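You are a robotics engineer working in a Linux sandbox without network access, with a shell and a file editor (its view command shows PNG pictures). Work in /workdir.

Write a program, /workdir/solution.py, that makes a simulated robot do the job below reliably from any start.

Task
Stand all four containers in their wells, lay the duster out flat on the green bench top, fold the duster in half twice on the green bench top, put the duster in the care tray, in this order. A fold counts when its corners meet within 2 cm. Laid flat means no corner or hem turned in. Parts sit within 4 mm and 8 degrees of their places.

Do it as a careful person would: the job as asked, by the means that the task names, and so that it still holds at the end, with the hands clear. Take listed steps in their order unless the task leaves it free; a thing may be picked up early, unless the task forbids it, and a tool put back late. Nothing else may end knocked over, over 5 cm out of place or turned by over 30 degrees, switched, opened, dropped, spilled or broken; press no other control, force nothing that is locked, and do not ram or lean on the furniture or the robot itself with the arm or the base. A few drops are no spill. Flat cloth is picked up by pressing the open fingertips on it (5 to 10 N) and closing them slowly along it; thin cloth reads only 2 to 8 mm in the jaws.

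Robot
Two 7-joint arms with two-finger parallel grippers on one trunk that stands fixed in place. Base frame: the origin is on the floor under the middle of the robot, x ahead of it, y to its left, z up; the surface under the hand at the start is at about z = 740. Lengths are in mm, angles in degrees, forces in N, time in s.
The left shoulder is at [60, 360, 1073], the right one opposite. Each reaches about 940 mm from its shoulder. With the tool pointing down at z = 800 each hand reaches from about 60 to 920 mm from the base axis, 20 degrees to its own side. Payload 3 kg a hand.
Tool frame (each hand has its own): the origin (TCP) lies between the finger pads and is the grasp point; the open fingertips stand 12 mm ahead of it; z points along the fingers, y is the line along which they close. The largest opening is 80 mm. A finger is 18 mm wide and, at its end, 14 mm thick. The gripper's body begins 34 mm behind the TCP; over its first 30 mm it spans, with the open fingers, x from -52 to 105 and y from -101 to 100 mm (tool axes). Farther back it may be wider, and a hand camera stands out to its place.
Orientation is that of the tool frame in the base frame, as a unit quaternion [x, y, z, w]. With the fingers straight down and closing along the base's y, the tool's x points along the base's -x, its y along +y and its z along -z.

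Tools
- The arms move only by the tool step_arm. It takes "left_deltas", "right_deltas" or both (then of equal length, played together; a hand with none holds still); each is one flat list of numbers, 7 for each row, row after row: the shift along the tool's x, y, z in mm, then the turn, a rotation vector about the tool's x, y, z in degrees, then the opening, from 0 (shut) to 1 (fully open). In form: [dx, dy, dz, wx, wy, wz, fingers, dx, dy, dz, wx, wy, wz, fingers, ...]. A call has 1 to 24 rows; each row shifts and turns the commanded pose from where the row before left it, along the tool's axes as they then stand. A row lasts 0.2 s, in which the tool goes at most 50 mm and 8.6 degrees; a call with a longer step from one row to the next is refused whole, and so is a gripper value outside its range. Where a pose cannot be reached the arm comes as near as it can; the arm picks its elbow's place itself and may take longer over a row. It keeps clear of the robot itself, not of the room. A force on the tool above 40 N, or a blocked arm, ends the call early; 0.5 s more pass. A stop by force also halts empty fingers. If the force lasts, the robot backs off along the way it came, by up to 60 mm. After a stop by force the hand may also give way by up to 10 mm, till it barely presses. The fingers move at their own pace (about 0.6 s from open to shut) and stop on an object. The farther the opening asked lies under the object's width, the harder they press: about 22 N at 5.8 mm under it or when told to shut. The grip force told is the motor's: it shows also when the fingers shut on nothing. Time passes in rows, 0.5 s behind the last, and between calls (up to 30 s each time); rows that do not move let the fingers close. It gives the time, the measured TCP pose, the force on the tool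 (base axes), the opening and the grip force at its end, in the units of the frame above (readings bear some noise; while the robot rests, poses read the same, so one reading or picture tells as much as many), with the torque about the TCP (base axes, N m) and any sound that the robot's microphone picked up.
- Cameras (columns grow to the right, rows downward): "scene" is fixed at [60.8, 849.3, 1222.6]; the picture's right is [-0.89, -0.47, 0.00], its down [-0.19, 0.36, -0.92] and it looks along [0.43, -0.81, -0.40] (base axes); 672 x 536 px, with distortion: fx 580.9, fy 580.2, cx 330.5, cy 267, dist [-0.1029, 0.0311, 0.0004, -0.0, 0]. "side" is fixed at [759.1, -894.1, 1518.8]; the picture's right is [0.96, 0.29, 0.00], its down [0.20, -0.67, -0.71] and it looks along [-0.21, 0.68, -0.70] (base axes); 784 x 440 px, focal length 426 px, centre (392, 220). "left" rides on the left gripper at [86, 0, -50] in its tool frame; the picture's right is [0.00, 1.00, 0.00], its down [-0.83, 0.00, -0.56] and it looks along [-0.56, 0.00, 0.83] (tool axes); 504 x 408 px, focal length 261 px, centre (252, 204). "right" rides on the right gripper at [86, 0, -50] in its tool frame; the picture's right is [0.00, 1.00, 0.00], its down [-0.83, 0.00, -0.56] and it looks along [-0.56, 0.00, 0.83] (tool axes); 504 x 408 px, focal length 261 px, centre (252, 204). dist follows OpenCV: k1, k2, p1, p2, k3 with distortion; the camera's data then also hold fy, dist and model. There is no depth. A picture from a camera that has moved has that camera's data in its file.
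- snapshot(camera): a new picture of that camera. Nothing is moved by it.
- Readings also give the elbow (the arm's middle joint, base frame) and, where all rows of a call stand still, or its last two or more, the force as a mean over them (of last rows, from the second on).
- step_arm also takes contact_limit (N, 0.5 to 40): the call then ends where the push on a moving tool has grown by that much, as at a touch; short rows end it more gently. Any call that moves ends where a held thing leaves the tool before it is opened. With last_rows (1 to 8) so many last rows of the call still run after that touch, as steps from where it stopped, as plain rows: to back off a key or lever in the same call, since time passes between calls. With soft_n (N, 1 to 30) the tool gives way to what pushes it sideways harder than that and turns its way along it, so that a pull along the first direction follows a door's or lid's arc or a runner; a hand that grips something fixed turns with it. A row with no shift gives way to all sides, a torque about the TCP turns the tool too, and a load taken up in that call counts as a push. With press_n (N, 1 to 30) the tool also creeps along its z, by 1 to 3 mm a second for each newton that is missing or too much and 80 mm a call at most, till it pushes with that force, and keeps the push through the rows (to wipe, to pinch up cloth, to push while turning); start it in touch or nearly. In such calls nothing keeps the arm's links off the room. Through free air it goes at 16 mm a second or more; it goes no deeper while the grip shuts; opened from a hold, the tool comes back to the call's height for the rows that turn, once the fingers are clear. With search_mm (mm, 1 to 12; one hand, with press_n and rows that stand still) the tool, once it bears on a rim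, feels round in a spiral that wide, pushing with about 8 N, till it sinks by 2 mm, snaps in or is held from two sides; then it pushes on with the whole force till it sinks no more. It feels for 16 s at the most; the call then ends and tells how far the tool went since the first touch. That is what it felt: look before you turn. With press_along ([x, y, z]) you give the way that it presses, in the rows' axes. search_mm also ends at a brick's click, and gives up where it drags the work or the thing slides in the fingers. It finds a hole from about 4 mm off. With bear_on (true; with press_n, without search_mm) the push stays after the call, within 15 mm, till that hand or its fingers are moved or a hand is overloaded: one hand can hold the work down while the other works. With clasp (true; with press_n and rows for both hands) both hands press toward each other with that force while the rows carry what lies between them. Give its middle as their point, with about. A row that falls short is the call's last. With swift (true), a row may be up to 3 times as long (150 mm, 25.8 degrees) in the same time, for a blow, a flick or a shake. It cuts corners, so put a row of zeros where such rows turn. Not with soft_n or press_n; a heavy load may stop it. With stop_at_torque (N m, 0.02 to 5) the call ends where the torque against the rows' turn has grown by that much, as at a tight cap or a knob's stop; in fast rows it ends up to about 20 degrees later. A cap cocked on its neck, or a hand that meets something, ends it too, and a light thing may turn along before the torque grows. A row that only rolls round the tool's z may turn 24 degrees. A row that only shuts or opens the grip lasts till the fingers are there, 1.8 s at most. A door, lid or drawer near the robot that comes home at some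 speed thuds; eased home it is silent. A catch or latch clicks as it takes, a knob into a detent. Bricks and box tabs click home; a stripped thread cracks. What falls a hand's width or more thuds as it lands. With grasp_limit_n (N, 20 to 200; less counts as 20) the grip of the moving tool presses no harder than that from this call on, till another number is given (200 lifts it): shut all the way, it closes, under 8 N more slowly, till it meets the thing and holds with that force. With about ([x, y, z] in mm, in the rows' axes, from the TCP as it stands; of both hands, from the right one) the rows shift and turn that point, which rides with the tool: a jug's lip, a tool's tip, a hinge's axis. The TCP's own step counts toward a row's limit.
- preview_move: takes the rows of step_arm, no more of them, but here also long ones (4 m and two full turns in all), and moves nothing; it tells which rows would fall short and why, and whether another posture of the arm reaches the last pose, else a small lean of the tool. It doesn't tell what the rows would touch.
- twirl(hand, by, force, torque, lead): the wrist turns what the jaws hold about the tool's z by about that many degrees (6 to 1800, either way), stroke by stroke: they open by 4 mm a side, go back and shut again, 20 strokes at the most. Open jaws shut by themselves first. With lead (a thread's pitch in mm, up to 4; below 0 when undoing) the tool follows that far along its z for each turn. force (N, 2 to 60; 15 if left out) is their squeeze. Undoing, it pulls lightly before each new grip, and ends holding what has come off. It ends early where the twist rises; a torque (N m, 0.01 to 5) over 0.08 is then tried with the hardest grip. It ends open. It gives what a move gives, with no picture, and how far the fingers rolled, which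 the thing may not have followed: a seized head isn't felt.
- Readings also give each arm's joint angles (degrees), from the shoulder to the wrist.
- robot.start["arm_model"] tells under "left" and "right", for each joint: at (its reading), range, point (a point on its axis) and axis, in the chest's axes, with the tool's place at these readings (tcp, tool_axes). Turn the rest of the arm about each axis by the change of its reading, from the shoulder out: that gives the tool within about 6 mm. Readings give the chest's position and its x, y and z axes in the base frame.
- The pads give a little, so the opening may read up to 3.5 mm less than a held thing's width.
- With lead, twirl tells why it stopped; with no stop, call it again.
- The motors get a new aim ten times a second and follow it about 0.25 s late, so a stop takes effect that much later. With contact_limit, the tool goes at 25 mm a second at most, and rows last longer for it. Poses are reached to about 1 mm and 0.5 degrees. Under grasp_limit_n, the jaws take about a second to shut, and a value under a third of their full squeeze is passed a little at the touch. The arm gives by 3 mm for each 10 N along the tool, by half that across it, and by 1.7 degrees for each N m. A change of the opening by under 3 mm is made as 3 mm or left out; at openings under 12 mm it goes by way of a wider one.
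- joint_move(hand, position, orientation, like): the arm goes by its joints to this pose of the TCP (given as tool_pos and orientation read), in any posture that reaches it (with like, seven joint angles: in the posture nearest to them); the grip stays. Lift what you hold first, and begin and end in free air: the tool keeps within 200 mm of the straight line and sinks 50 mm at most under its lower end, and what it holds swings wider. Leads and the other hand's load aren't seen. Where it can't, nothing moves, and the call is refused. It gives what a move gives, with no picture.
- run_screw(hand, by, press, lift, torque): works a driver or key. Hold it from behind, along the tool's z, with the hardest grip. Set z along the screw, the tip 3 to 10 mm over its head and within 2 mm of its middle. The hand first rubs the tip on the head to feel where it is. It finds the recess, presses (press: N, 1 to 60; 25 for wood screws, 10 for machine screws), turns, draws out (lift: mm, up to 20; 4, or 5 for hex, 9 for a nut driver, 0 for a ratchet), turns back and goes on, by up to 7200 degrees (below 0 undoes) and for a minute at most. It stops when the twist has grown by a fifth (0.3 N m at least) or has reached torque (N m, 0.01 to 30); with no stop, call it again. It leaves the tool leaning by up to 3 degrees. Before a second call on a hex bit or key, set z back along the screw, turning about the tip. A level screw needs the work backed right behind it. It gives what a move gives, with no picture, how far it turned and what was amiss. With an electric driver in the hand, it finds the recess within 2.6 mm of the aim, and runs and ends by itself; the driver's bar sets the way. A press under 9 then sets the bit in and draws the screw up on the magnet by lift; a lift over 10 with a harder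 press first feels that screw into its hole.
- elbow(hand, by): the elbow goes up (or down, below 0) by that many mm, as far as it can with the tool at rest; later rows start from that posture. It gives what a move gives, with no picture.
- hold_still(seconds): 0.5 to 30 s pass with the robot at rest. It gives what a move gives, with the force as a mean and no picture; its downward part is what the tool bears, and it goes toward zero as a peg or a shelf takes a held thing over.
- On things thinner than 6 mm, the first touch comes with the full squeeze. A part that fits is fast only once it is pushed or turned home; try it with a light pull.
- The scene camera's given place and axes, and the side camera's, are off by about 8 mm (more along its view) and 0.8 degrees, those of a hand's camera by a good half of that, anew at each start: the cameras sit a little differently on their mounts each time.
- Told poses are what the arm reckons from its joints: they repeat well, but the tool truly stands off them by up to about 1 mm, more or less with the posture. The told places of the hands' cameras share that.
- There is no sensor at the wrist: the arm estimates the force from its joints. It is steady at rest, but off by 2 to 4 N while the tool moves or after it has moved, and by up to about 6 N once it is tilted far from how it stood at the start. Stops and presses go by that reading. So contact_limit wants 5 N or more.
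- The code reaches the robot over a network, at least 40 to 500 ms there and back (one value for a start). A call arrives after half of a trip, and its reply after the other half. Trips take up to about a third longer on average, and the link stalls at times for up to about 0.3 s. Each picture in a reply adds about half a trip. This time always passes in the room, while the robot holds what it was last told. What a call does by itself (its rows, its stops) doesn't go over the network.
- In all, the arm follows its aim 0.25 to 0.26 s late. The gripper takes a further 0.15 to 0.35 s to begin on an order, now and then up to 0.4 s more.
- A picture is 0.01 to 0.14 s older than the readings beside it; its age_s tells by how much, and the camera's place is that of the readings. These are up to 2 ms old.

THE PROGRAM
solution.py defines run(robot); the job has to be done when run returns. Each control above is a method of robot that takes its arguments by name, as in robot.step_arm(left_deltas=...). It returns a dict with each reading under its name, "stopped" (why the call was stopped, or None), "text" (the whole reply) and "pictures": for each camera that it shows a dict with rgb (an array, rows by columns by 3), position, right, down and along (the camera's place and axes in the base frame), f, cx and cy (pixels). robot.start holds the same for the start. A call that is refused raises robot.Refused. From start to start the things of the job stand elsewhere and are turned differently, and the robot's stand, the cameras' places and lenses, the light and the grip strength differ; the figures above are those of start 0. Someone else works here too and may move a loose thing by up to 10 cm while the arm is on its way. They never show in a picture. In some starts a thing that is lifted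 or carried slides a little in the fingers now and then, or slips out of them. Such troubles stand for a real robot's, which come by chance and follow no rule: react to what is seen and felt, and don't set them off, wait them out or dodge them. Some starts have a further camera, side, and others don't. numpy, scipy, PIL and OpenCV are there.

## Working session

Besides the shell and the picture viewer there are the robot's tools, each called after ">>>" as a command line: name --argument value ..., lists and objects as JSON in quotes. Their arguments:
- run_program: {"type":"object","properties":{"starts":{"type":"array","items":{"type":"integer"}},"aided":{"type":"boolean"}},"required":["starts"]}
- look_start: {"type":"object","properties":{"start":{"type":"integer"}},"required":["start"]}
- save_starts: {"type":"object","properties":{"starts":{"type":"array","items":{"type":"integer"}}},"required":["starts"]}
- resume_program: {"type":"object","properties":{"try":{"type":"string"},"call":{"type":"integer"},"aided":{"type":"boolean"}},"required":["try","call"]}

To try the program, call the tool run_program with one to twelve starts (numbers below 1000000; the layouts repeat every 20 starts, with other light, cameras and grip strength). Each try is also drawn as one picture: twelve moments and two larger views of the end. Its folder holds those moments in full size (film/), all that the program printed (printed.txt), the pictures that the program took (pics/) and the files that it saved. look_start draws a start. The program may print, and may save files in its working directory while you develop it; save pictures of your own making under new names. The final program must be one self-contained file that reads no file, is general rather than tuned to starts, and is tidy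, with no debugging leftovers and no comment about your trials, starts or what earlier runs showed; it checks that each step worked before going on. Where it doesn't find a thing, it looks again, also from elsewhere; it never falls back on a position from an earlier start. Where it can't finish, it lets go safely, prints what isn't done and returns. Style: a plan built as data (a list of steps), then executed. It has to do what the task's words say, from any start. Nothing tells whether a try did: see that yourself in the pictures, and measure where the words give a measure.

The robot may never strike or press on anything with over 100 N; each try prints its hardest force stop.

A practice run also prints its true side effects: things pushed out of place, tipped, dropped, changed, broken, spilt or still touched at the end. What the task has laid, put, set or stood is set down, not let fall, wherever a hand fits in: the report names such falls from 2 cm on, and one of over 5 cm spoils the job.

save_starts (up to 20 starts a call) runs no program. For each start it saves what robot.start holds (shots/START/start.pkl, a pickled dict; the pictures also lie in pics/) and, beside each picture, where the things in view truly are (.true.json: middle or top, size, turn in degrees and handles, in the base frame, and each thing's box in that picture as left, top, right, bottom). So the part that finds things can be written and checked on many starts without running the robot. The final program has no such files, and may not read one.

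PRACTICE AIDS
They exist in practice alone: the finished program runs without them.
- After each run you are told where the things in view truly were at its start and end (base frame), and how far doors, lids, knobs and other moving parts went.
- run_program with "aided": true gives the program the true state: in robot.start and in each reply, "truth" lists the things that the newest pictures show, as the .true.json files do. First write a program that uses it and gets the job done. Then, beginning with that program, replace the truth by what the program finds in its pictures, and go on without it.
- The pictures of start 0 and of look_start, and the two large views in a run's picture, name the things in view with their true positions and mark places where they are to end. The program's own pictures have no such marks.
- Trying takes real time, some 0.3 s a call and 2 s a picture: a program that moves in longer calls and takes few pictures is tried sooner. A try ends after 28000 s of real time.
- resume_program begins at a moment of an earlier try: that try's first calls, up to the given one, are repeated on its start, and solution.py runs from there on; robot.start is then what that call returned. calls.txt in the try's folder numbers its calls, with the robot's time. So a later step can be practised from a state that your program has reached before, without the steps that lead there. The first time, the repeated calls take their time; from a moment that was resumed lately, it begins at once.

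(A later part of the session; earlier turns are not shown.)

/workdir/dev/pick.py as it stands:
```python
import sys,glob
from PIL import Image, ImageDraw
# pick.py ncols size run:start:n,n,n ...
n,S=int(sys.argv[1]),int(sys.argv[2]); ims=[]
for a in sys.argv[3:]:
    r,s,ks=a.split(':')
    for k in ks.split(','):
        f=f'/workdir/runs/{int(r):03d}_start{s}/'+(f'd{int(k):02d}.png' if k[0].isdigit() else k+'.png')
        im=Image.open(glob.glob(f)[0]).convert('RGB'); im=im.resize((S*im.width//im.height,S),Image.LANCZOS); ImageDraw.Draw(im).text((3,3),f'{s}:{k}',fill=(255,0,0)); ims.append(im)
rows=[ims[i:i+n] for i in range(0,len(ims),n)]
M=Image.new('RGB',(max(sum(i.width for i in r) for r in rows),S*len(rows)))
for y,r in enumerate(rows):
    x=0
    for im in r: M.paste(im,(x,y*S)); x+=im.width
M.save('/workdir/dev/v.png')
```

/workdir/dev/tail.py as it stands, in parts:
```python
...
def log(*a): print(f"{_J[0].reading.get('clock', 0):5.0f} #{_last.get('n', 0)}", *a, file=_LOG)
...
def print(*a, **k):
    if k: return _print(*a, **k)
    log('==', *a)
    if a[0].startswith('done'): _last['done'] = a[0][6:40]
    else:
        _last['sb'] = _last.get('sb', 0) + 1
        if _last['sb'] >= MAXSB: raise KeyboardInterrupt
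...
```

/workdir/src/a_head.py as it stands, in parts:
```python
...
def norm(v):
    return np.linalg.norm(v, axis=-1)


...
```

```bash
cd /workdir; cat > dev/f2.py <<'E'
import sys,re,glob,numpy as np
np.set_printoptions(precision=0,suppress=True,linewidth=200)
for r in sys.argv[1:]:
  rows=[]
  for d in sorted(glob.glob(f'/workdir/runs/{r}_start*'),key=lambda d:int(d.split('start')[-1])):
    try: t=open(d+'/log.txt').read()
    except FileNotFoundError: continue
    xe=float(re.search(r'survey front ([\d.]+)',t)[1]) if 'survey front' in t else 0
    strip=None
    for m in re.finditer(r'cloth (\d+) (see_strip|see_packet|fold_again) .* L (\[.*?\]) W (\[.*?\]) ang ([-\d.]+) stray ([\d.inf]+) blunt ([\d.inf]+) hems \d+ near (\[.*?\]) T (\(.*\)) sides',t):
        C=np.array([[int(v) for v in c.split(',')] for c in re.findall(r'\((.*?)\)',m[9])])
        if m[2]=='see_strip': strip=C; near=m[8]; sL=m[3]
        elif m[2]=='fold_again': held=C
        elif strip is not None:
            o=np.argsort(strip[:,0]); top,bot=o[:2],o[2:]
            off=C[top].mean(0)-C[bot].mean(0); rows.append(off)
            print(d[14:].replace('_start',':'),m[1],'xe %.0f'%xe,'top-bot',off,'bot: by carry',held[bot].mean(0)[:2]-strip[bot].mean(0)[:2],'by laying',C[bot].mean(0)[:2]-held[bot].mean(0)[:2],'top held',held[top].mean(0)-[xe,strip[bot,1].mean(),0],'top-botheld',C[top].mean(0)[:2]-held[bot].mean(0)[:2],'ang',m[5],'spread %.0f'%np.linalg.norm(C[:,None]-C,axis=-1).max(), re.findall(r'scooped (.*)',t[:m.start()])[-1])
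            strip=None
  R=np.array(rows); print(r,'median',np.median(R,0),'sd',R.std(0))
E
python3 dev/f2.py 078 080 085; python3 dev/pick.py 4 380 85:61:11,12,13,13 85:75:17,18,19,19 85:72:9,10,11,11
```

```text
078:0 14 xe 390 top-bot [-4. -2.  3.] bot: by carry [-6.  1.] by laying [-0. -0.] top held [196.  -3.  96.] top-botheld [-4. -2.] ang -1.1 spread 9 [2.8, 3.1]
078:1 11 xe 440 top-bot [ 2. -6.  2.] bot: by carry [-11.  10.] by laying [-3.  2.] top held [196.  -7.  96.] top-botheld [-0. -5.] ang 0.6 spread 10 [3.4, 2.6]
078:4 18 xe 391 top-bot [-51. -12.  19.] bot: by carry [-22.  20.] by laying [3. 0.] top held [197. -14. 108.] top-botheld [-48. -11.] ang 5.6 spread 65 [2.8, 2.8]
078:5 15 xe 338 top-bot [-2.  5. 12.] bot: by carry [-26.   5.] by laying [ 4. -4.] top held [196. -12.  94.] top-botheld [1. 1.] ang -1.6 spread 47 [5.2, 2.9]
078:6 11 xe 290 top-bot [-8. -2.  4.] bot: by carry [-2.  0.] by laying [-1.  0.] top held [196.  -0.  85.] top-botheld [-8. -2.] ang -0.1 spread 11 [2.6, 2.6]
078:7 11 xe 390 top-bot [ 1. -4.  3.] bot: by carry [-5.  2.] by laying [-10.   2.] top held [195.  -2.  92.] top-botheld [-8. -2.] ang 2.5 spread 7 [2.9, 2.9]
078:9 12 xe 342 top-bot [ 0. -5.  5.] bot: by carry [-5.  0.] by laying [ 4. -2.] top held [195.  -7.  92.] top-botheld [ 4. -8.] ang -4.6 spread 12 [2.7, 2.7]
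078:10 27 xe 491 top-bot [-2. -5.  4.] bot: by carry [-11.  10.] by laying [ 6. -2.] top held [196.   0.  94.] top-botheld [ 3. -8.] ang -2.7 spread 16 [2.9, 3.1]
078:11 13 xe 239 top-bot [-2. -4.  5.] bot: by carry [-4.  0.] by laying [ 4. -2.] top held [196.  -2.  94.] top-botheld [ 2. -6.] ang -3.6 spread 10 [2.4, 2.5]
078:11 27 xe 239 top-bot [ 0. -3.  4.] bot: by carry [-13.  13.] by laying [ 2. -4.] top held [196. -10.  94.] top-botheld [ 2. -6.] ang -1.1 spread 12 [2.8, 2.8]
078:12 10 xe 290 top-bot [ 2. -5.  4.] bot: by carry [-6.  4.] by laying [0. 0.] top held [196.  -2.  96.] top-botheld [ 2. -5.] ang -0.5 spread 9 [3.0, 2.7]
078:14 11 xe 391 top-bot [-2. -4.  2.] bot: by carry [-14.  16.] by laying [ 5. -2.] top held [195.  -8.  94.] top-botheld [ 3. -5.] ang -2.1 spread 11 [3.2, 2.5]
078:18 10 xe 290 top-bot [-22. -13.   8.] bot: by carry [-16.  13.] by laying [-6.  4.] top held [196. -12.  93.] top-botheld [-28.  -8.] ang 9.3 spread 82 [3.7, 2.6]
078 median [-2. -4.  4.] sd [14.  4.  5.]
080:22 10 xe 440 top-bot [ 9. -4.  3.] bot: by carry [-16.   6.] by laying [0. 0.] top held [195.  -6.  93.] top-botheld [ 9. -4.] ang 1.1 spread 14 [2.9, 3.8]
080:24 25 xe 391 top-bot [ 4. -2.  3.] bot: by carry [-14.  12.] by laying [ 4. -2.] top held [196.  -6.  96.] top-botheld [ 8. -4.] ang -1.0 spread 12 [2.6, 3.0]
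080:25 11 xe 339 top-bot [ 6. -6.  4.] bot: by carry [-20.  14.] by laying [5. 1.] top held [195. -10. 106.] top-botheld [11. -5.] ang -4.4 spread 11 [2.6, 3.2]
080:28 13 xe 441 top-bot [ 4. -6.  5.] bot: by carry [-18.  14.] by laying [ 1. -1.] top held [195.  -6.  93.] top-botheld [ 6. -6.] ang -1.3 spread 11 [3.2, 2.6]
080:31 16 xe 240 top-bot [ 4. -6.  9.] bot: by carry [-4. -2.] by laying [-5.  1.] top held [196.  -5.  94.] top-botheld [-2. -5.] ang -2.4 spread 19 [2.8, 2.8]
080:33 13 xe 289 top-bot [-2. -4.  2.] bot: by carry [-4. -0.] by laying [-6.  2.] top held [196.  -4.  91.] top-botheld [-8. -2.] ang 0.7 spread 10 [2.9, 2.9]
080:35 14 xe 291 top-bot [ 2. -0.  3.] bot: by carry [-14.  13.] by laying [ 8. -4.] top held [196.  -3.  98.] top-botheld [10. -4.] ang -4.0 spread 7 [3.1, 2.7]
080:36 11 xe 341 top-bot [13. -4.  2.] bot: by carry [-18.  20.] by laying [-5.  2.] top held [195. -10.  92.] top-botheld [ 8. -3.] ang 4.3 spread 18 [3.8, 2.9]
080:37 10 xe 290 top-bot [ 3. -5.  4.] bot: by carry [-4. -0.] by laying [-10.   4.] top held [197.  -3.  90.] top-botheld [-8. -2.] ang 1.7 spread 9 [2.8, 2.4]
080:38 31 xe 291 top-bot [ 2. -6.  4.] bot: by carry [-7.  0.] by laying [-4.  4.] top held [195.  -9.  96.] top-botheld [-2. -2.] ang 0.0 spread 9 [2.9, 2.5]
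080:39 14 xe 390 top-bot [-2. -1.  4.] bot: by carry [-9.  4.] by laying [-2. -0.] top held [196.  -5.  98.] top-botheld [-4. -2.] ang -1.0 spread 8 [2.7, 2.9]
080 median [ 4. -4.  4.] sd [4. 2. 2.]
085:61 13 xe 441 top-bot [17. -1.  2.] bot: by carry [-19.  16.] by laying [-9.  5.] top held [196.  -8. 106.] top-botheld [8. 4.] ang 13.5 spread 21 [2.8, 2.6]
085:61 28 xe 441 top-bot [ 2. -3.  4.] bot: by carry [-14.   2.] by laying [-0.  3.] top held [196.  -7.  93.] top-botheld [2. 0.] ang 3.4 spread 10 [3.8, 3.2]
085:63 10 xe 341 top-bot [ 0. -0.  6.] bot: by carry [-14.  12.] by laying [ 6. -3.] top held [195. -10.  95.] top-botheld [ 6. -4.] ang -3.0 spread 8 [3.1, 2.7]
085:64 10 xe 390 top-bot [-1. -3.  4.] bot: by carry [-3.  2.] by laying [-6.  4.] top held [194.  -6.  95.] top-botheld [-6.  1.] ang -0.9 spread 8 [2.8, 2.5]
085:66 20 xe 290 top-bot [-2.  4.  4.] bot: by carry [-16.   9.] by laying [ 2. -2.] top held [196.  -4.  96.] top-botheld [-1.  2.] ang 0.2 spread 19 [3.0, 3.0]
085:70 22 xe 490 top-bot [ 13. -10.  10.] bot: by carry [-30.  26.] by laying [-3.  8.] top held [197. -18.  98.] top-botheld [10. -2.] ang 9.1 spread 29 [3.4, 2.9]
085:72 11 xe 290 top-bot [12. -1.  2.] bot: by carry [-16.  10.] by laying [-6.  4.] top held [196. -12. 102.] top-botheld [5. 4.] ang 7.9 spread 14 [2.7, 2.6]
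085:73 10 xe 291 top-bot [-2.  0.  6.] bot: by carry [-17.  11.] by laying [14. -2.] top held [196. -12. 106.] top-botheld [12. -2.] ang -8.3 spread 12 [2.7, 2.9]
085:75 19 xe 291 top-bot [-12.   2.   3.] bot: by carry [-4. -1.] by laying [-0.  0.] top held [196.  -4.  89.] top-botheld [-13.   2.] ang 0.4 spread 16 [2.9, 2.9]
085:77 10 xe 291 top-bot [4. 3. 4.] bot: by carry [-16.  11.] by laying [ 8. -3.] top held [197.  -5. 103.] top-botheld [12.  0.] ang -3.8 spread 12 [2.6, 3.0]
085:79 10 xe 390 top-bot [-12.  -1.   4.] bot: by carry [-3.  1.] by laying [0. 0.] top held [194.  -0.  76.] top-botheld [-12.  -1.] ang -0.3 spread 16 [2.7, 2.5]
085 median [ 0. -1.  4.] sd [9. 4. 2.]
```

View /workdir/dev/v.png

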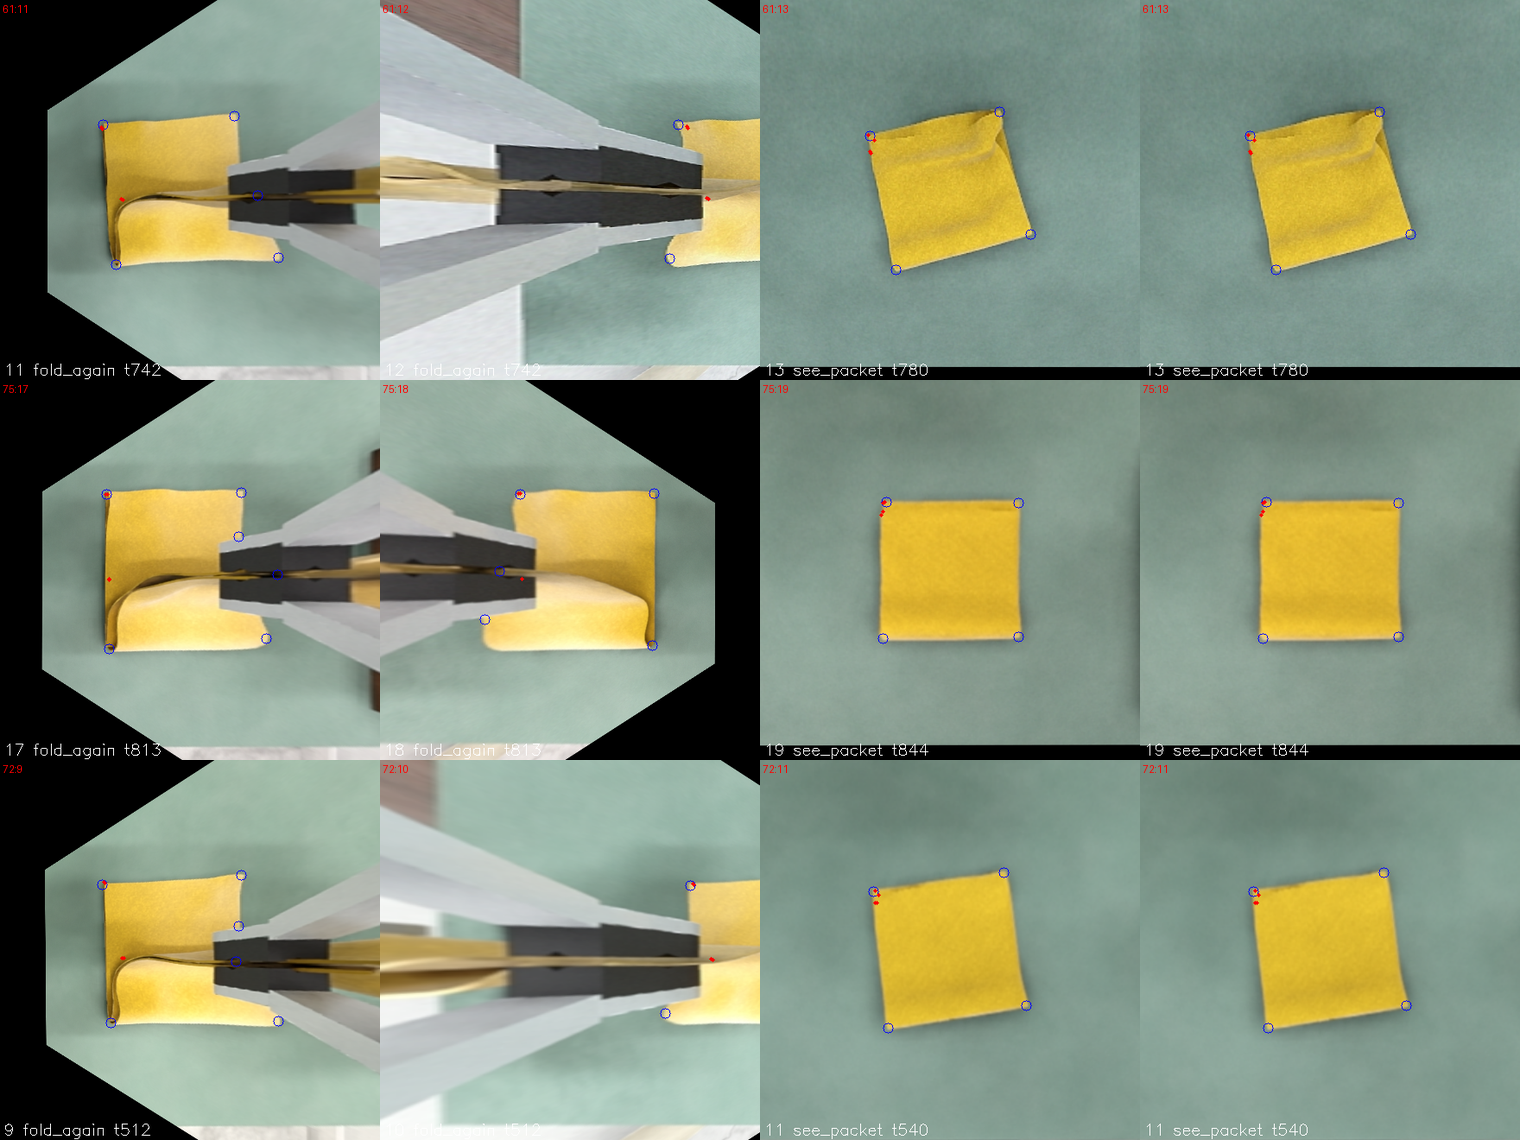

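```bash
cd /workdir; python3 dev/pick.py 5 330 85:71:22,23,24,25,26,27,28,29,10,11 85:78:7,15,18,20,30; grep -n "cloth 2[2-9]\|^.*pinch \|lay " runs/085_start71/log.txt | tail -24 | cut -c1-260; grep -n "cloth \(7\|15\|18\|20\|22\) \|lay " runs/085_start78/log.txt | cut -c1-280 | tail -22
```

```text
192: 1434 #599 pinch {'left': ([368.0, 142.0], -93), 'right': ([353.0, -141.0], -93)}
194: 1452 #604 == setback in 'lay the duster flat': the duster is not between the fingers
196: 1468 #611 pinch {'left': ([401.0, 143.0], -97), 'right': ([368.0, -143.0], -97)}
198: 1488 #616 lay -1.0 span 287 [[-36,-160,-31],[11,136,-20],[105,196,-138],[146,-98,-138]]
200: 1516 #626 pinch {'left': ([354.0, 125.0], 98), 'right': ([391.0, -142.0], 98)}
202: 1536 #631 lay -1.0 span 269 [[3,-151,-18],[-22,146,-14],[44,223,-135],[141,-57,-135]]
204: 1570 #643 cloth 22 flatten whole 1 area 0.76 L [260.2 228.9] W [310.3 317.1] ang 12.5 stray 16.5 blunt 17.3 hems 3 near [100.8  64.7] T (350,-152,1) (328,144,4) (521,217,1) (568,-75,1) sides [297. 206. 296. 231.] max 407 open 0.77 top 21
205: 1570 #643 pinch {'left': ([485.0, 194.0], -78), 'right': ([542.0, -66.0], -78)}
207: 1591 #648 lay 1.0 span 264 [[-148,-205,-133],[-194,85,-133],[-28,144,-32],[29,-159,-28]]
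208: 1620 #658 cloth 23 flatten whole 1 area 0.99 L [313.4 315.9] W [315.6 314.4] ang 1.1 stray 12.4 blunt 17.3 hems 2 near [42.6 39.1] T (288,-174,1) (282,137,1) (592,147,1) (575,-148,1) sides [311. 310. 295. 288.] max 442 open 1.0 top 9
209: 1620 #658 pinch {'left': ([554.0, 135.0], 90), 'right': ([554.0, -144.0], 90)}
211: 1644 #663 lay 1.0 span 276 [[-188,-164,-132],[-189,146,-132],[1,153,-33],[-6,-155,-31]]
212: 1672 #673 cloth 24 flatten whole 1 area 0.99 L [315.4 316. ] W [315.1 315.1] ang 3.0 stray 12.0 blunt 15.8 hems 2 near [53.4 39.9] T (299,-176,1) (283,135,1) (592,155,1) (587,-141,1) sides [311. 310. 296. 290.] max 442 open 1.0 top 8
215: 1695 #681 cloth 25 flatten whole 1 area 1.00 L [316.2 316.8] W [315.3 315.5] ang 8.6 stray 12.2 blunt 16.2 hems 2 near [118.   67.2] T (311,128,1) (619,175,1) (668,-131,1) (374,-155,1) sides [312. 310. 295. 290.] max 441 open 1.0 top 7
216: 1695 #681 pinch {'left': ([584.0, 158.0], 99), 'right': ([628.0, -126.0], 99)}
218: 1720 #686 lay 1.0 span 284 [[-213,121,-133],[-26,151,-33],[30,-153,-33],[-145,-163,-133]]
219: 1749 #696 cloth 26 flatten whole 1 area 1.00 L [316.7 315.3] W [318.6 314. ] ang -3.2 stray 10.2 blunt 15.4 hems 2 near [37.2 55. ] T (299,168,1) (590,134,1) (593,-162,1) (281,-145,1) sides [293. 296. 312. 314.] max 442 open 1.0 top 7
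222: 1774 #704 cloth 27 flatten whole 1 area 1.00 L [319.9 315. ] W [313.9 314.8] ang -8.7 stray 10.2 blunt 15.5 hems 2 near [ 67.3 118.2] T (312,-128,1) (374,158,1) (668,132,1) (622,-176,1) sides [293. 295. 311. 314.] max 441 open 1.0 top 7
223: 1774 #704 pinch {'left': ([627.0, 125.0], 82), 'right': ([585.0, -159.0], 82)}
225: 1793 #709 lay 1.0 span 284 [[-212,-126,-132],[-152,162,-132],[24,155,-33],[-26,-151,-32]]
226: 1821 #719 cloth 28 flatten whole 1 area 0.99 L [315.1 317.1] W [318.6 311.5] ang 0.2 stray 12.3 blunt 16.2 hems 2 near [39.4 39.4] T (285,-159,1) (283,154,1) (592,156,1) (577,-136,1) sides [313. 309. 292. 293.] max 440 open 1.0 top 9
229: 1844 #727 cloth 29 flatten whole 1 area 1.00 L [315.2 317.6] W [318.1 313.6] ang 6.1 stray 11.3 blunt 16.9 hems 2 near [109.4  72.6] T (317,137,1) (627,168,1) (663,-136,1) (367,-154,1) sides [312. 306. 297. 295.] max 441 open 1.0 top 9
230: 1844 #727 pinch {'left': ([591.0, 153.0], 96), 'right': ([622.0, -131.0], 96)}
232: 1859 #732 lay 1.0 span 283 [[-210,131,-133],[-17,149,-33],[20,-152,-33],[-155,-158,-133]]
160:  893 #499 lay 1.0 span 280 [[-173,-160,-131],[24,-152,-31],[-12,160,-32],[-178,154,-132]]
164:  938 #514 lay 1.0 span 282 [[-189,-142,-132],[10,-154,-32],[5,160,-30],[-161,171,-133]]
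168:  982 #529 lay 1.0 span 279 [[-184,-151,-132],[12,-154,-31],[-1,162,-33],[-170,163,-133]]
172: 1026 #544 lay 1.0 span 279 [[-188,-145,-133],[11,-153,-31],[4,161,-32],[-165,168,-134]]
176: 1072 #559 lay 1.0 span 279 [[-187,-147,-132],[11,-152,-31],[3,162,-33],[-167,168,-133]]
180: 1117 #574 lay 1.0 span 277 [[-190,-145,-132],[9,-152,-31],[5,161,-32],[-165,169,-133]]
184: 1164 #589 lay 1.0 span 280 [[-192,-141,-131],[7,-151,-31],[3,165,-25],[-163,172,-132]]
188: 1208 #604 lay 1.0 span 276 [[-190,-142,-134],[7,-149,-32],[4,166,-23],[-161,171,-134]]
189: 1234 #614 cloth 15 flatten whole 1 area 0.93 L [324.1 290.9] W [302.2 307. ] ang -2.6 stray 14.4 blunt 7.4 hems 3 near [32.7 68. ] T (330,-140,1) (644,-150,3) (641,162,1) (371,174,1) sides [314. 312. 270. 317.] max 434 open 0.94 top 20
191: 1246 #618 == setback in 'lay the duster flat': the duster will not lie flat
197: 1280 #630 lay 1.0 span 288 [[-17,-153,-31],[28,155,-34],[-169,170,-132],[-210,-99,-132]]
201: 1329 #648 cloth 18 flatten whole 1 area 0.94 L [323.5 294.2] W [302.4 307.4] ang 4.8 stray 12.4 blunt 5.9 hems 3 near [48.8 42.2] T (344,-163,2) (659,-135,1) (621,174,10) (340,151,1) sides [316. 311. 282. 314.] max 436 open 0.95 top 20
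204: 1347 #653 lay 1.0 span 276 [[-170,-164,-133],[26,-148,-33],[-9,164,-27],[-180,149,-134]]
208: 1396 #671 cloth 20 flatten whole 1 area 0.94 L [302.6 312.7] W [289.1 322.5] ang -8.1 stray 13.8 blunt 6.4 hems 3 near [30.4 61.3] T (617,-179,2) (660,131,1) (345,161,1) (308,-109,1) sides [313. 316. 273. 317.] max 435 open 0.95 top 19
211: 1413 #676 lay 1.0 span 292 [[-18,-153,-32],[28,155,-33],[-171,171,-132],[-210,-100,-132]]
215: 1461 #694 cloth 22 flatten whole 1 area 0.94 L [324.3 294. ] W [301.8 307. ] ang 4.6 stray 12.9 blunt 5.8 hems 3 near [48.7 45.3] T (344,-167,1) (660,-138,1) (622,170,8) (343,148,1) sides [317. 310. 280. 315.] max 437 open 0.95 top 20
218: 1480 #699 lay 1.0 span 273 [[-173,-165,-133],[23,-151,-32],[-5,163,-28],[-178,149,-133]]
225: 1547 #722 lay 1.0 span 258 [[-179,173,-131],[-183,-142,-132],[29,-136,-17],[8,132,-27]]
242: 1672 #789 lay 1 span 346 [[-14,21,-216],[-20,248,-59],[-69,56,-103],[0,-188,16]]
246: 1711 #802 lay -1.0 span 239 [[-84,-103,-33],[74,130,-31],[60,-56,-107],[18,-184,-127]]
254: 1780 #827 lay 1.0 span 278 [[-40,-148,-33],[-219,-83,-133],[-113,210,-133],[53,150,-31]]
258: 1826 #842 lay 1.0 span 279 [[7,-154,-32],[-191,-144,-132],[-174,84,-132],[9,158,-29]]
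```

View /workdir/dev/v.png

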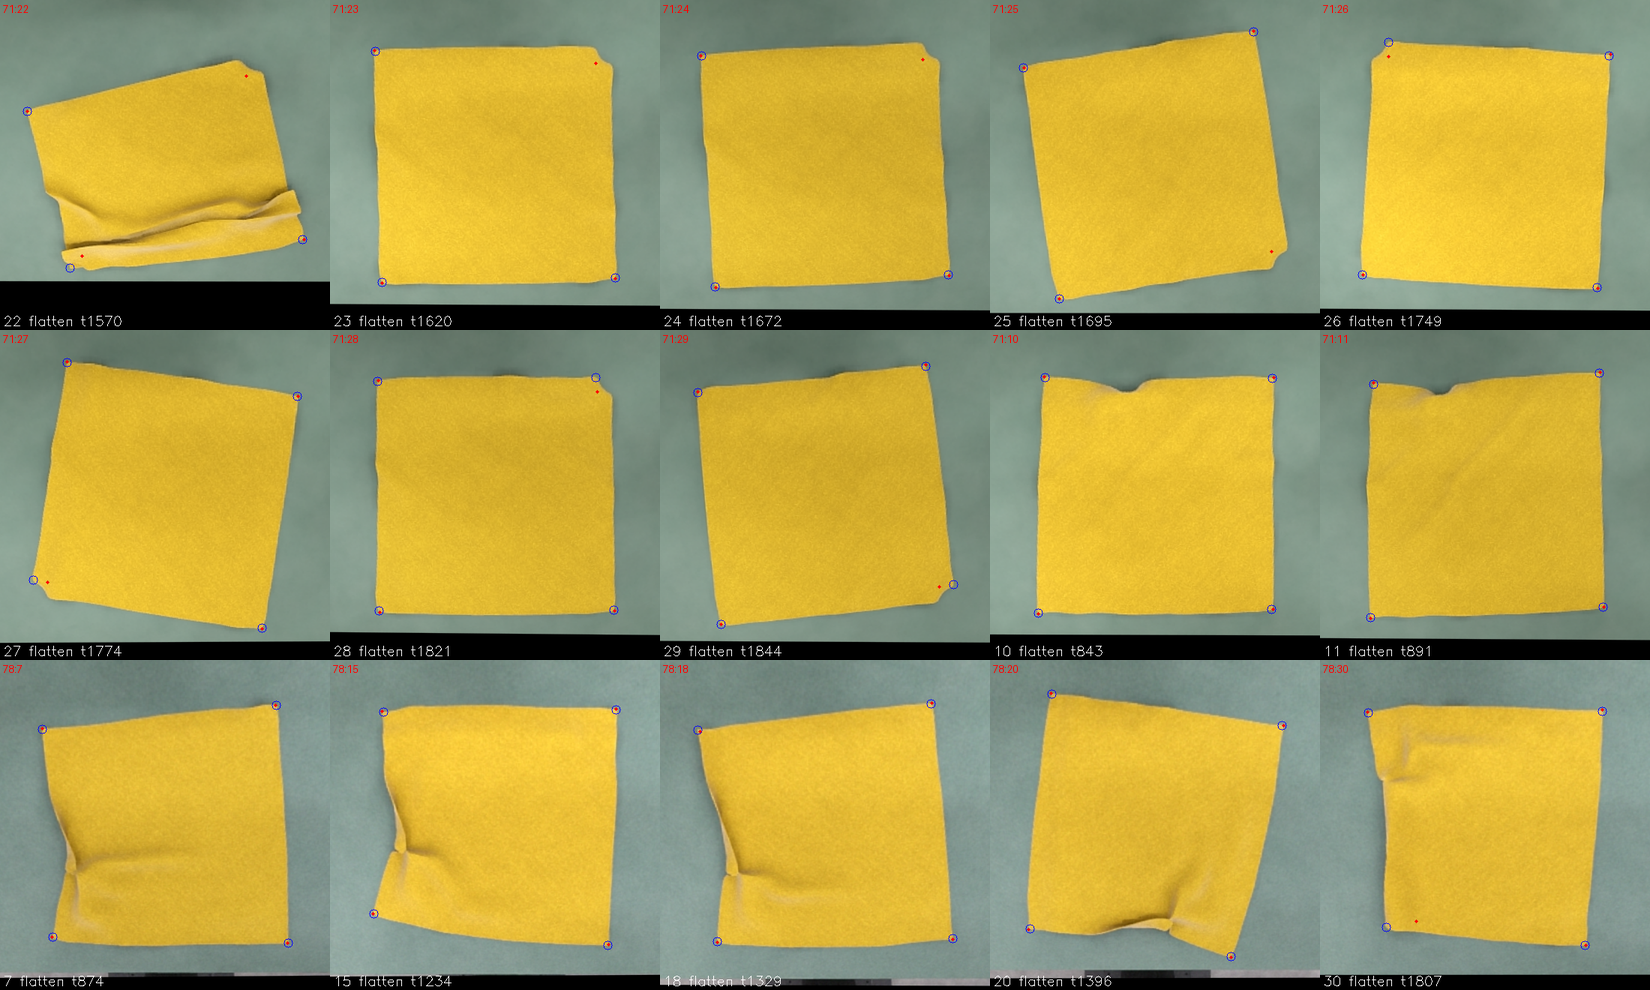

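```bash
cd /workdir; cat > dev/lays.py <<'E'
import sys,re,glob,numpy as np,json
np.set_printoptions(precision=0,suppress=True,linewidth=200)
def corners(l): return np.array([[int(v) for v in c.split(',')] for c in re.findall(r'\((-?\d+,-?\d+,-?\d+)\)',l)])
n=k=0
for r in sys.argv[1:]:
  for d in sorted(glob.glob(f'/workdir/runs/{r}_start*'),key=lambda d:int(d.split('start')[-1])):
    try: L=open(d+'/log.txt').read().split('\n')
    except FileNotFoundError: continue
    t='\n'.join(L); xe=float(re.search(r'survey front ([\d.]+)',t)[1]) if 'survey front' in t else 0
    prev=pin=lay=None
    for l in L:
        if ' cloth ' in l:
            if prev and pin and lay and 'T (' in l and 'T (' in prev:
                A,B=corners(prev),corners(l); area=float(re.search(r'area ([\d.]+)',l)[1])
                if area>0.9:
                    out=[]
                    for h in ('left','right'):
                        p=np.array(pin[h][0]); i=np.argmin(np.linalg.norm(A[:,:2]-p,axis=1)); u=np.array([np.cos(np.radians(pin[h][1])),np.sin(np.radians(pin[h][1]))]); u*=np.sign(u[1])*(1 if h=='left' else -1)
                        o=A[i,:2]-p; v=np.array([-u[1],u[0]]); v*=np.sign(v[0])
                        s=np.linalg.norm(B[i]-B[[i-1,(i+1)%4]],axis=1); s0=np.linalg.norm(A[i]-A[[i-1,(i+1)%4]],axis=1)
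                        out.append(f"{h[0]} c{i} out {o@u:3.0f} fwd {o@v:3.0f} -> {s} {'TUCK' if s.max()<303 else '    '}")
                    print(d[14:].replace('_start',':'),re.search(r'cloth (\d+)',l)[1],'xe %.0f'%xe,'ang',pin['left'][1]%180-90,area,*out)
            prev=l; pin=lay=None
        elif " pinch {'left'" in l and 'right' in l: pin=eval(l[l.index('{'):])
        elif ' lay 1.0' in l: lay=l
E
python3 dev/lays.py 078 080 085
```

```text
080:25 4 xe 339 ang 6 0.99 l c2 out  15 fwd  41 -> [311. 313.]      r c1 out  14 fwd  41 -> [311. 311.]     
080:28 6 xe 441 ang 15 1.0 l c0 out  17 fwd  41 -> [314. 315.]      r c1 out  13 fwd  41 -> [315. 314.]     
080:33 6 xe 289 ang 16 1.0 l c0 out  13 fwd  41 -> [313. 313.]      r c3 out  16 fwd  42 -> [313. 313.]     
080:35 7 xe 291 ang 3 0.98 l c1 out  11 fwd  42 -> [313. 304.]      r c2 out  13 fwd  37 -> [304. 312.]     
080:36 4 xe 341 ang 3 0.99 l c0 out  17 fwd  39 -> [314. 315.]      r c1 out  13 fwd  41 -> [315. 311.]     
080:38 6 xe 291 ang -29 0.97 l c1 out  16 fwd  39 -> [310. 298.]      r c0 out  13 fwd  40 -> [310. 310.]     
080:38 7 xe 291 ang -1 0.97 l c1 out  17 fwd  41 -> [312. 288.]      r c0 out   9 fwd  36 -> [306. 312.]     
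080:38 24 xe 291 ang 16 0.99 l c0 out  16 fwd  40 -> [313. 312.]      r c3 out  15 fwd  41 -> [312. 313.]     
080:39 7 xe 390 ang -3 0.99 l c1 out  15 fwd  42 -> [314. 312.]      r c0 out  15 fwd  41 -> [314. 314.]     
085:61 21 xe 441 ang -4 0.98 l c1 out  13 fwd  37 -> [305. 314.]      r c0 out  14 fwd  38 -> [309. 305.]     
085:66 6 xe 290 ang 15 0.98 l c0 out  17 fwd  42 -> [278. 310.]      r c3 out   9 fwd   4 -> [278. 278.] TUCK
085:66 10 xe 290 ang 16 0.93 l c1 out  14 fwd  42 -> [314. 311.]      r c0 out  17 fwd  41 -> [257. 314.]     
085:66 12 xe 290 ang 9 0.98 l c0 out   9 fwd  41 -> [298. 313.]      r c3 out   9 fwd  42 -> [310. 298.]     
085:66 13 xe 290 ang 1 0.98 l c0 out  11 fwd  43 -> [304. 312.]      r c3 out  12 fwd  41 -> [307. 304.]     
085:70 4 xe 490 ang 0 0.92 l c2 out  14 fwd  20 -> [274. 310.]      r c3 out  12 fwd  21 -> [310. 277.]     
085:70 5 xe 490 ang 6 0.93 l c2 out  11 fwd  30 -> [276. 312.]      r c3 out  11 fwd  26 -> [312. 276.]     
085:70 6 xe 490 ang 1 0.92 l c2 out  14 fwd  25 -> [277. 311.]      r c3 out  13 fwd  26 -> [311. 274.]     
085:70 7 xe 490 ang 2 0.92 l c2 out  14 fwd  28 -> [279. 310.]      r c3 out  12 fwd  23 -> [310. 275.]     
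085:70 8 xe 490 ang 1 0.92 l c2 out  14 fwd  29 -> [279. 307.]      r c3 out  11 fwd  25 -> [307. 277.]     
085:70 9 xe 490 ang 0 0.91 l c2 out  15 fwd  31 -> [278. 307.]      r c3 out  10 fwd  29 -> [307. 276.]     
085:70 12 xe 490 ang 0 0.91 l c2 out  15 fwd  25 -> [274. 307.]      r c3 out  12 fwd  29 -> [307. 277.]     
085:71 10 xe 241 ang 17 0.97 l c3 out  14 fwd  41 -> [316. 306.]      r c0 out  15 fwd  40 -> [306. 309.]     
085:71 11 xe 241 ang 2 0.97 l c3 out  10 fwd  49 -> [314. 302.]      r c0 out  15 fwd  38 -> [302. 313.]     
085:71 12 xe 241 ang 5 0.95 l c3 out   8 fwd  50 -> [313. 301.]      r c0 out  15 fwd  38 -> [301. 311.]     
085:71 13 xe 241 ang 0 0.95 l c3 out  11 fwd  50 -> [313. 296.]      r c0 out  15 fwd  51 -> [296. 314.]     
085:71 23 xe 241 ang 12 0.99 l c2 out  15 fwd  40 -> [310. 295.]      r c3 out  14 fwd  24 -> [295. 288.] TUCK
085:71 24 xe 241 ang 0 0.99 l c2 out  12 fwd  38 -> [310. 296.]      r c3 out   4 fwd  21 -> [296. 290.] TUCK
085:71 26 xe 241 ang 9 1.0 l c1 out  11 fwd  37 -> [293. 296.] TUCK r c2 out  11 fwd  39 -> [296. 312.]     
085:71 28 xe 241 ang -8 0.99 l c2 out  13 fwd  40 -> [309. 292.]      r c3 out  12 fwd  39 -> [292. 293.] TUCK
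085:72 4 xe 290 ang -16 1.0 l c0 out  14 fwd  40 -> [313. 316.]      r c1 out  18 fwd  40 -> [316. 310.]     
085:78 8 xe 290 ang 6 0.94 l c2 out  20 fwd  41 -> [316. 272.]      r c1 out  10 fwd  37 -> [313. 316.]     
085:78 9 xe 290 ang 0 0.93 l c2 out  20 fwd  39 -> [316. 272.]      r c1 out  13 fwd  37 -> [311. 316.]     
085:78 10 xe 290 ang 2 0.94 l c2 out  20 fwd  40 -> [315. 272.]      r c1 out  15 fwd  35 -> [313. 315.]     
085:78 11 xe 290 ang 0 0.93 l c2 out  20 fwd  40 -> [315. 272.]      r c1 out  13 fwd  36 -> [313. 315.]     
085:78 12 xe 290 ang 1 0.93 l c2 out  20 fwd  40 -> [315. 270.]      r c1 out  14 fwd  38 -> [314. 315.]     
085:78 13 xe 290 ang 0 0.93 l c2 out  20 fwd  39 -> [315. 273.]      r c1 out  14 fwd  39 -> [312. 315.]     
085:78 14 xe 290 ang -1 0.93 l c2 out  20 fwd  40 -> [311. 269.]      r c1 out  13 fwd  38 -> [315. 311.]     
085:78 15 xe 290 ang -1 0.93 l c2 out  23 fwd  37 -> [312. 270.]      r c1 out  10 fwd  39 -> [314. 312.]     
085:78 17 xe 290 ang -9 0.94 l c1 out  12 fwd  39 -> [313. 313.]      r c0 out   8 fwd  39 -> [313. 313.]     
085:78 19 xe 290 ang 7 0.94 l c2 out  20 fwd  39 -> [315. 272.]      r c1 out  12 fwd  38 -> [312. 315.]     
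085:78 21 xe 290 ang -8 0.91 l c1 out  11 fwd  40 -> [307. 313.]      r c0 out   8 fwd  39 -> [315. 307.]     
085:78 23 xe 290 ang 6 0.94 l c2 out  21 fwd  37 -> [316. 271.]      r c1 out  12 fwd  41 -> [314. 316.]     
085:78 25 xe 290 ang 4 0.93 l c3 out   5 fwd  54 -> [276. 316.]      r c2 out   9 fwd  45 -> [315. 276.]     
```

```bash
cd /workdir; cat > dev/f1.py <<'E'
import sys,re,glob,numpy as np
np.set_printoptions(precision=0,suppress=True,linewidth=200)
for r in sys.argv[1:]:
  for d in sorted(glob.glob(f'/workdir/runs/{r}_start*'),key=lambda d:int(d.split('start')[-1])):
    try: t=open(d+'/log.txt').read()
    except FileNotFoundError: continue
    flat=None
    for m in re.finditer(r'cloth (\d+) (see_strip|fold_in_half) .* L (\[.*?\]) W (\[.*?\]) ang ([-\d.]+) stray ([\d.inf]+) blunt ([\d.inf]+) hems \d+ near (\[.*?\]) T (\(.*\)) sides (\[.*?\]).*top (\d+)',t):
        C=np.array([[int(v) for v in c.split(',')] for c in re.findall(r'\((.*?)\)',m[9])])
        if m[2]=='fold_in_half': flat=f"{m[1]} L {m[3]} W {m[4]} st {m[6]} bl {m[7]} T {m[10]} top {m[11]}"
        elif flat:
            D=np.linalg.norm(C[:,None]-C,axis=-1); P=[(i,j) for i in range(4) for j in range(i) if D[i,j]<100]
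            print(d[14:].replace('_start',':'),flat,'-> W',m[4],[int(D[i,j]) for i,j in P]); flat=None
E
python3 dev/f1.py 078 080 085
```

```text
078:0 8 L [315.2 318.4] W [306.7 314.8] st 5.3 bl 6.7 T [305. 315. 310. 316.] top 8 -> W [319.  315.6] [4, 1]
078:1 5 L [317.5 313.8] W [311.3 312.5] st 2.6 bl 5.1 T [311. 311. 314. 313.] top 6 -> W [320.1 313.8] [4, 7]
078:4 12 L [317.3 313.7] W [318.1 313.5] st 3.0 bl 6.4 T [310. 310. 313. 311.] top 6 -> W [317.4 317.9] [4, 6]
078:5 9 L [316.5 317.4] W [312.5 317.1] st 2.2 bl 2.7 T [315. 316. 310. 318.] top 11 -> W [321.7 318.6] [5, 5]
078:6 5 L [311.9 320.1] W [314.1 314.5] st 1.7 bl 3.4 T [311. 316. 316. 314.] top 9 -> W [318.6 316.6] [4, 2]
078:7 5 L [316.9 318.3] W [310.5 316.1] st 1.7 bl 2.8 T [309. 317. 315. 317.] top 10 -> W [319.7 316.1] [2, 3]
078:9 6 L [317.9 317. ] W [314.6 312.1] st 2.3 bl 3.6 T [315. 311. 314. 314.] top 11 -> W [319.2 313.4] [4, 12]
078:10 7 L [316.6 315.5] W [311.3 312.2] st 2.9 bl 5.1 T [316. 307. 315. 310.] top 8 -> W [319.3 315.8] [3, 7]
078:10 21 L [312. 317.] W [317.7 309.1] st 4.3 bl 3.0 T [305. 313. 316. 316.] top 11 -> W [322.1 315.4] [4, 5]
078:11 7 L [317.5 311.4] W [312.9 314.7] st 2.6 bl 3.4 T [314. 313. 315. 309.] top 6 -> W [317.3 317.4] [2, 3]
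078:11 21 L [315.2 317.3] W [308.5 314.7] st 2.1 bl 4.2 T [308. 308. 313. 315.] top 9 -> W [317.2 317.5] [4, 3]
078:12 4 L [318.4 314.4] W [312.2 312.2] st 2.4 bl 5.1 T [314. 314. 310. 310.] top 8 -> W [319.2 316.2] [2, 2]
078:14 5 L [315.2 315.2] W [314.9 315.1] st 2.7 bl 4.6 T [309. 318. 312. 312.] top 8 -> W [317.6 317.7] [3, 4]
078:18 4 L [316.4 314.7] W [313.3 312.9] st 1.8 bl 3.4 T [315. 314. 311. 315.] top 6 -> W [319.4 316.3] [4, 4]
080:22 4 L [315.6 313.7] W [312.6 307.5] st 2.2 bl 3.4 T [308. 310. 312. 315.] top 5 -> W [320.6 312.8] [3, 8]
080:24 6 L [308.5 320.1] W [309.9 314.9] st 4.5 bl 6.0 T [304. 314. 314. 309.] top 15 -> W [317.2 317.6] [3, 2]
080:24 19 L [314.8 316.8] W [314.5 309.6] st 1.6 bl 4.3 T [313. 313. 309. 315.] top 8 -> W [325.6 314.5] [7, 8]
080:25 5 L [316.  312.4] W [315.4 314. ] st 2.7 bl 4.2 T [311. 311. 313. 316.] top 8 -> W [317.8 316.5] [2, 8]
080:28 7 L [317.5 315.9] W [314.8 315.2] st 2.3 bl 3.8 T [315. 314. 317. 314.] top 7 -> W [320.  315.4] [2, 3]
080:31 10 L [317.  317.5] W [311.1 316.6] st 2.2 bl 4.6 T [317. 312. 315. 317.] top 8 -> W [320.  316.9] [4, 2]
080:33 7 L [316.9 316.9] W [315.7 314. ] st 2.8 bl 5.2 T [313. 315. 313. 313.] top 7 -> W [320.  315.8] [5, 5]
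080:35 8 L [315.9 313.2] W [319.2 304.5] st 4.4 bl 6.0 T [313. 304. 312. 318.] top 12 -> W [322.1 314.3] [5, 5]
080:36 5 L [317.  315.2] W [313.9 315.1] st 2.9 bl 4.1 T [315. 311. 317. 314.] top 6 -> W [320.7 316.9] [3, 4]
080:37 4 L [318.1 312.1] W [312.9 314.3] st 1.8 bl 4.1 T [313. 312. 314. 317.] top 9 -> W [317.4 319. ] [2, 1]
080:38 10 L [318.9 314.3] W [318.2 311.2] st 2.8 bl 5.8 T [314. 307. 314. 311.] top 9 -> W [316.8 318.7] [7, 4]
080:38 25 L [315.8 315.1] W [313.7 315.1] st 3.2 bl 5.5 T [312. 313. 312. 313.] top 7 -> W [317.5 318.2] [4, 3]
080:39 8 L [315.4 315.3] W [315.5 312.5] st 1.9 bl 2.8 T [314. 312. 317. 314.] top 6 -> W [318.2 316. ] [4, 2]
085:61 7 L [311.8 313. ] W [312.4 311.6] st 2.1 bl 2.6 T [309. 311. 314. 311.] top 8 -> W [317.4 315.1] [5, 4]
085:61 22 L [310.  314.3] W [317.4 309.7] st 2.4 bl 5.1 T [305. 314. 316. 309.] top 7 -> W [316.8 318.2] [4, 3]
085:63 4 L [316.4 318.2] W [309.5 313.5] st 2.1 bl 2.3 T [316. 314. 310. 318.] top 13 -> W [319.6 314.4] [1, 3]
085:64 4 L [318.4 313.4] W [309.8 311.6] st 2.6 bl 3.0 T [317. 316. 311. 312.] top 6 -> W [318.5 314.2] [3, 2]
085:66 14 L [312.8 317.9] W [318.  306.7] st 3.1 bl 5.7 T [312. 316. 307. 304.] top 9 -> W [324.9 317.8] [8, 7]
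085:70 16 L [317.5 316.7] W [314.5 315.1] st 1.3 bl 2.8 T [314. 315. 311. 314.] top 11 -> W [322.5 314.2] [3, 12]
085:72 5 L [316.8 316.6] W [316.1 313.5] st 2.4 bl 4.7 T [316. 310. 317. 313.] top 7 -> W [316.3 318.7] [3, 2]
085:73 4 L [315.7 315. ] W [312.5 311.7] st 1.8 bl 2.4 T [315. 312. 311. 312.] top 11 -> W [320.5 313.3] [3, 4]
085:75 13 L [312.1 318.3] W [308.9 317.1] st 3.6 bl 6.0 T [310. 315. 311. 317.] top 9 -> W [317.9 316.9] [3, 1]
085:77 4 L [315.3 314.8] W [314.9 305.7] st 2.8 bl 4.2 T [315. 314. 314. 310.] top 6 -> W [320.6 313.9] [7, 4]
085:79 4 L [315.5 314.5] W [313.8 306.9] st 2.1 bl 2.7 T [312. 313. 315. 310.] top 7 -> W [320.1 313.2] [6, 4]
```

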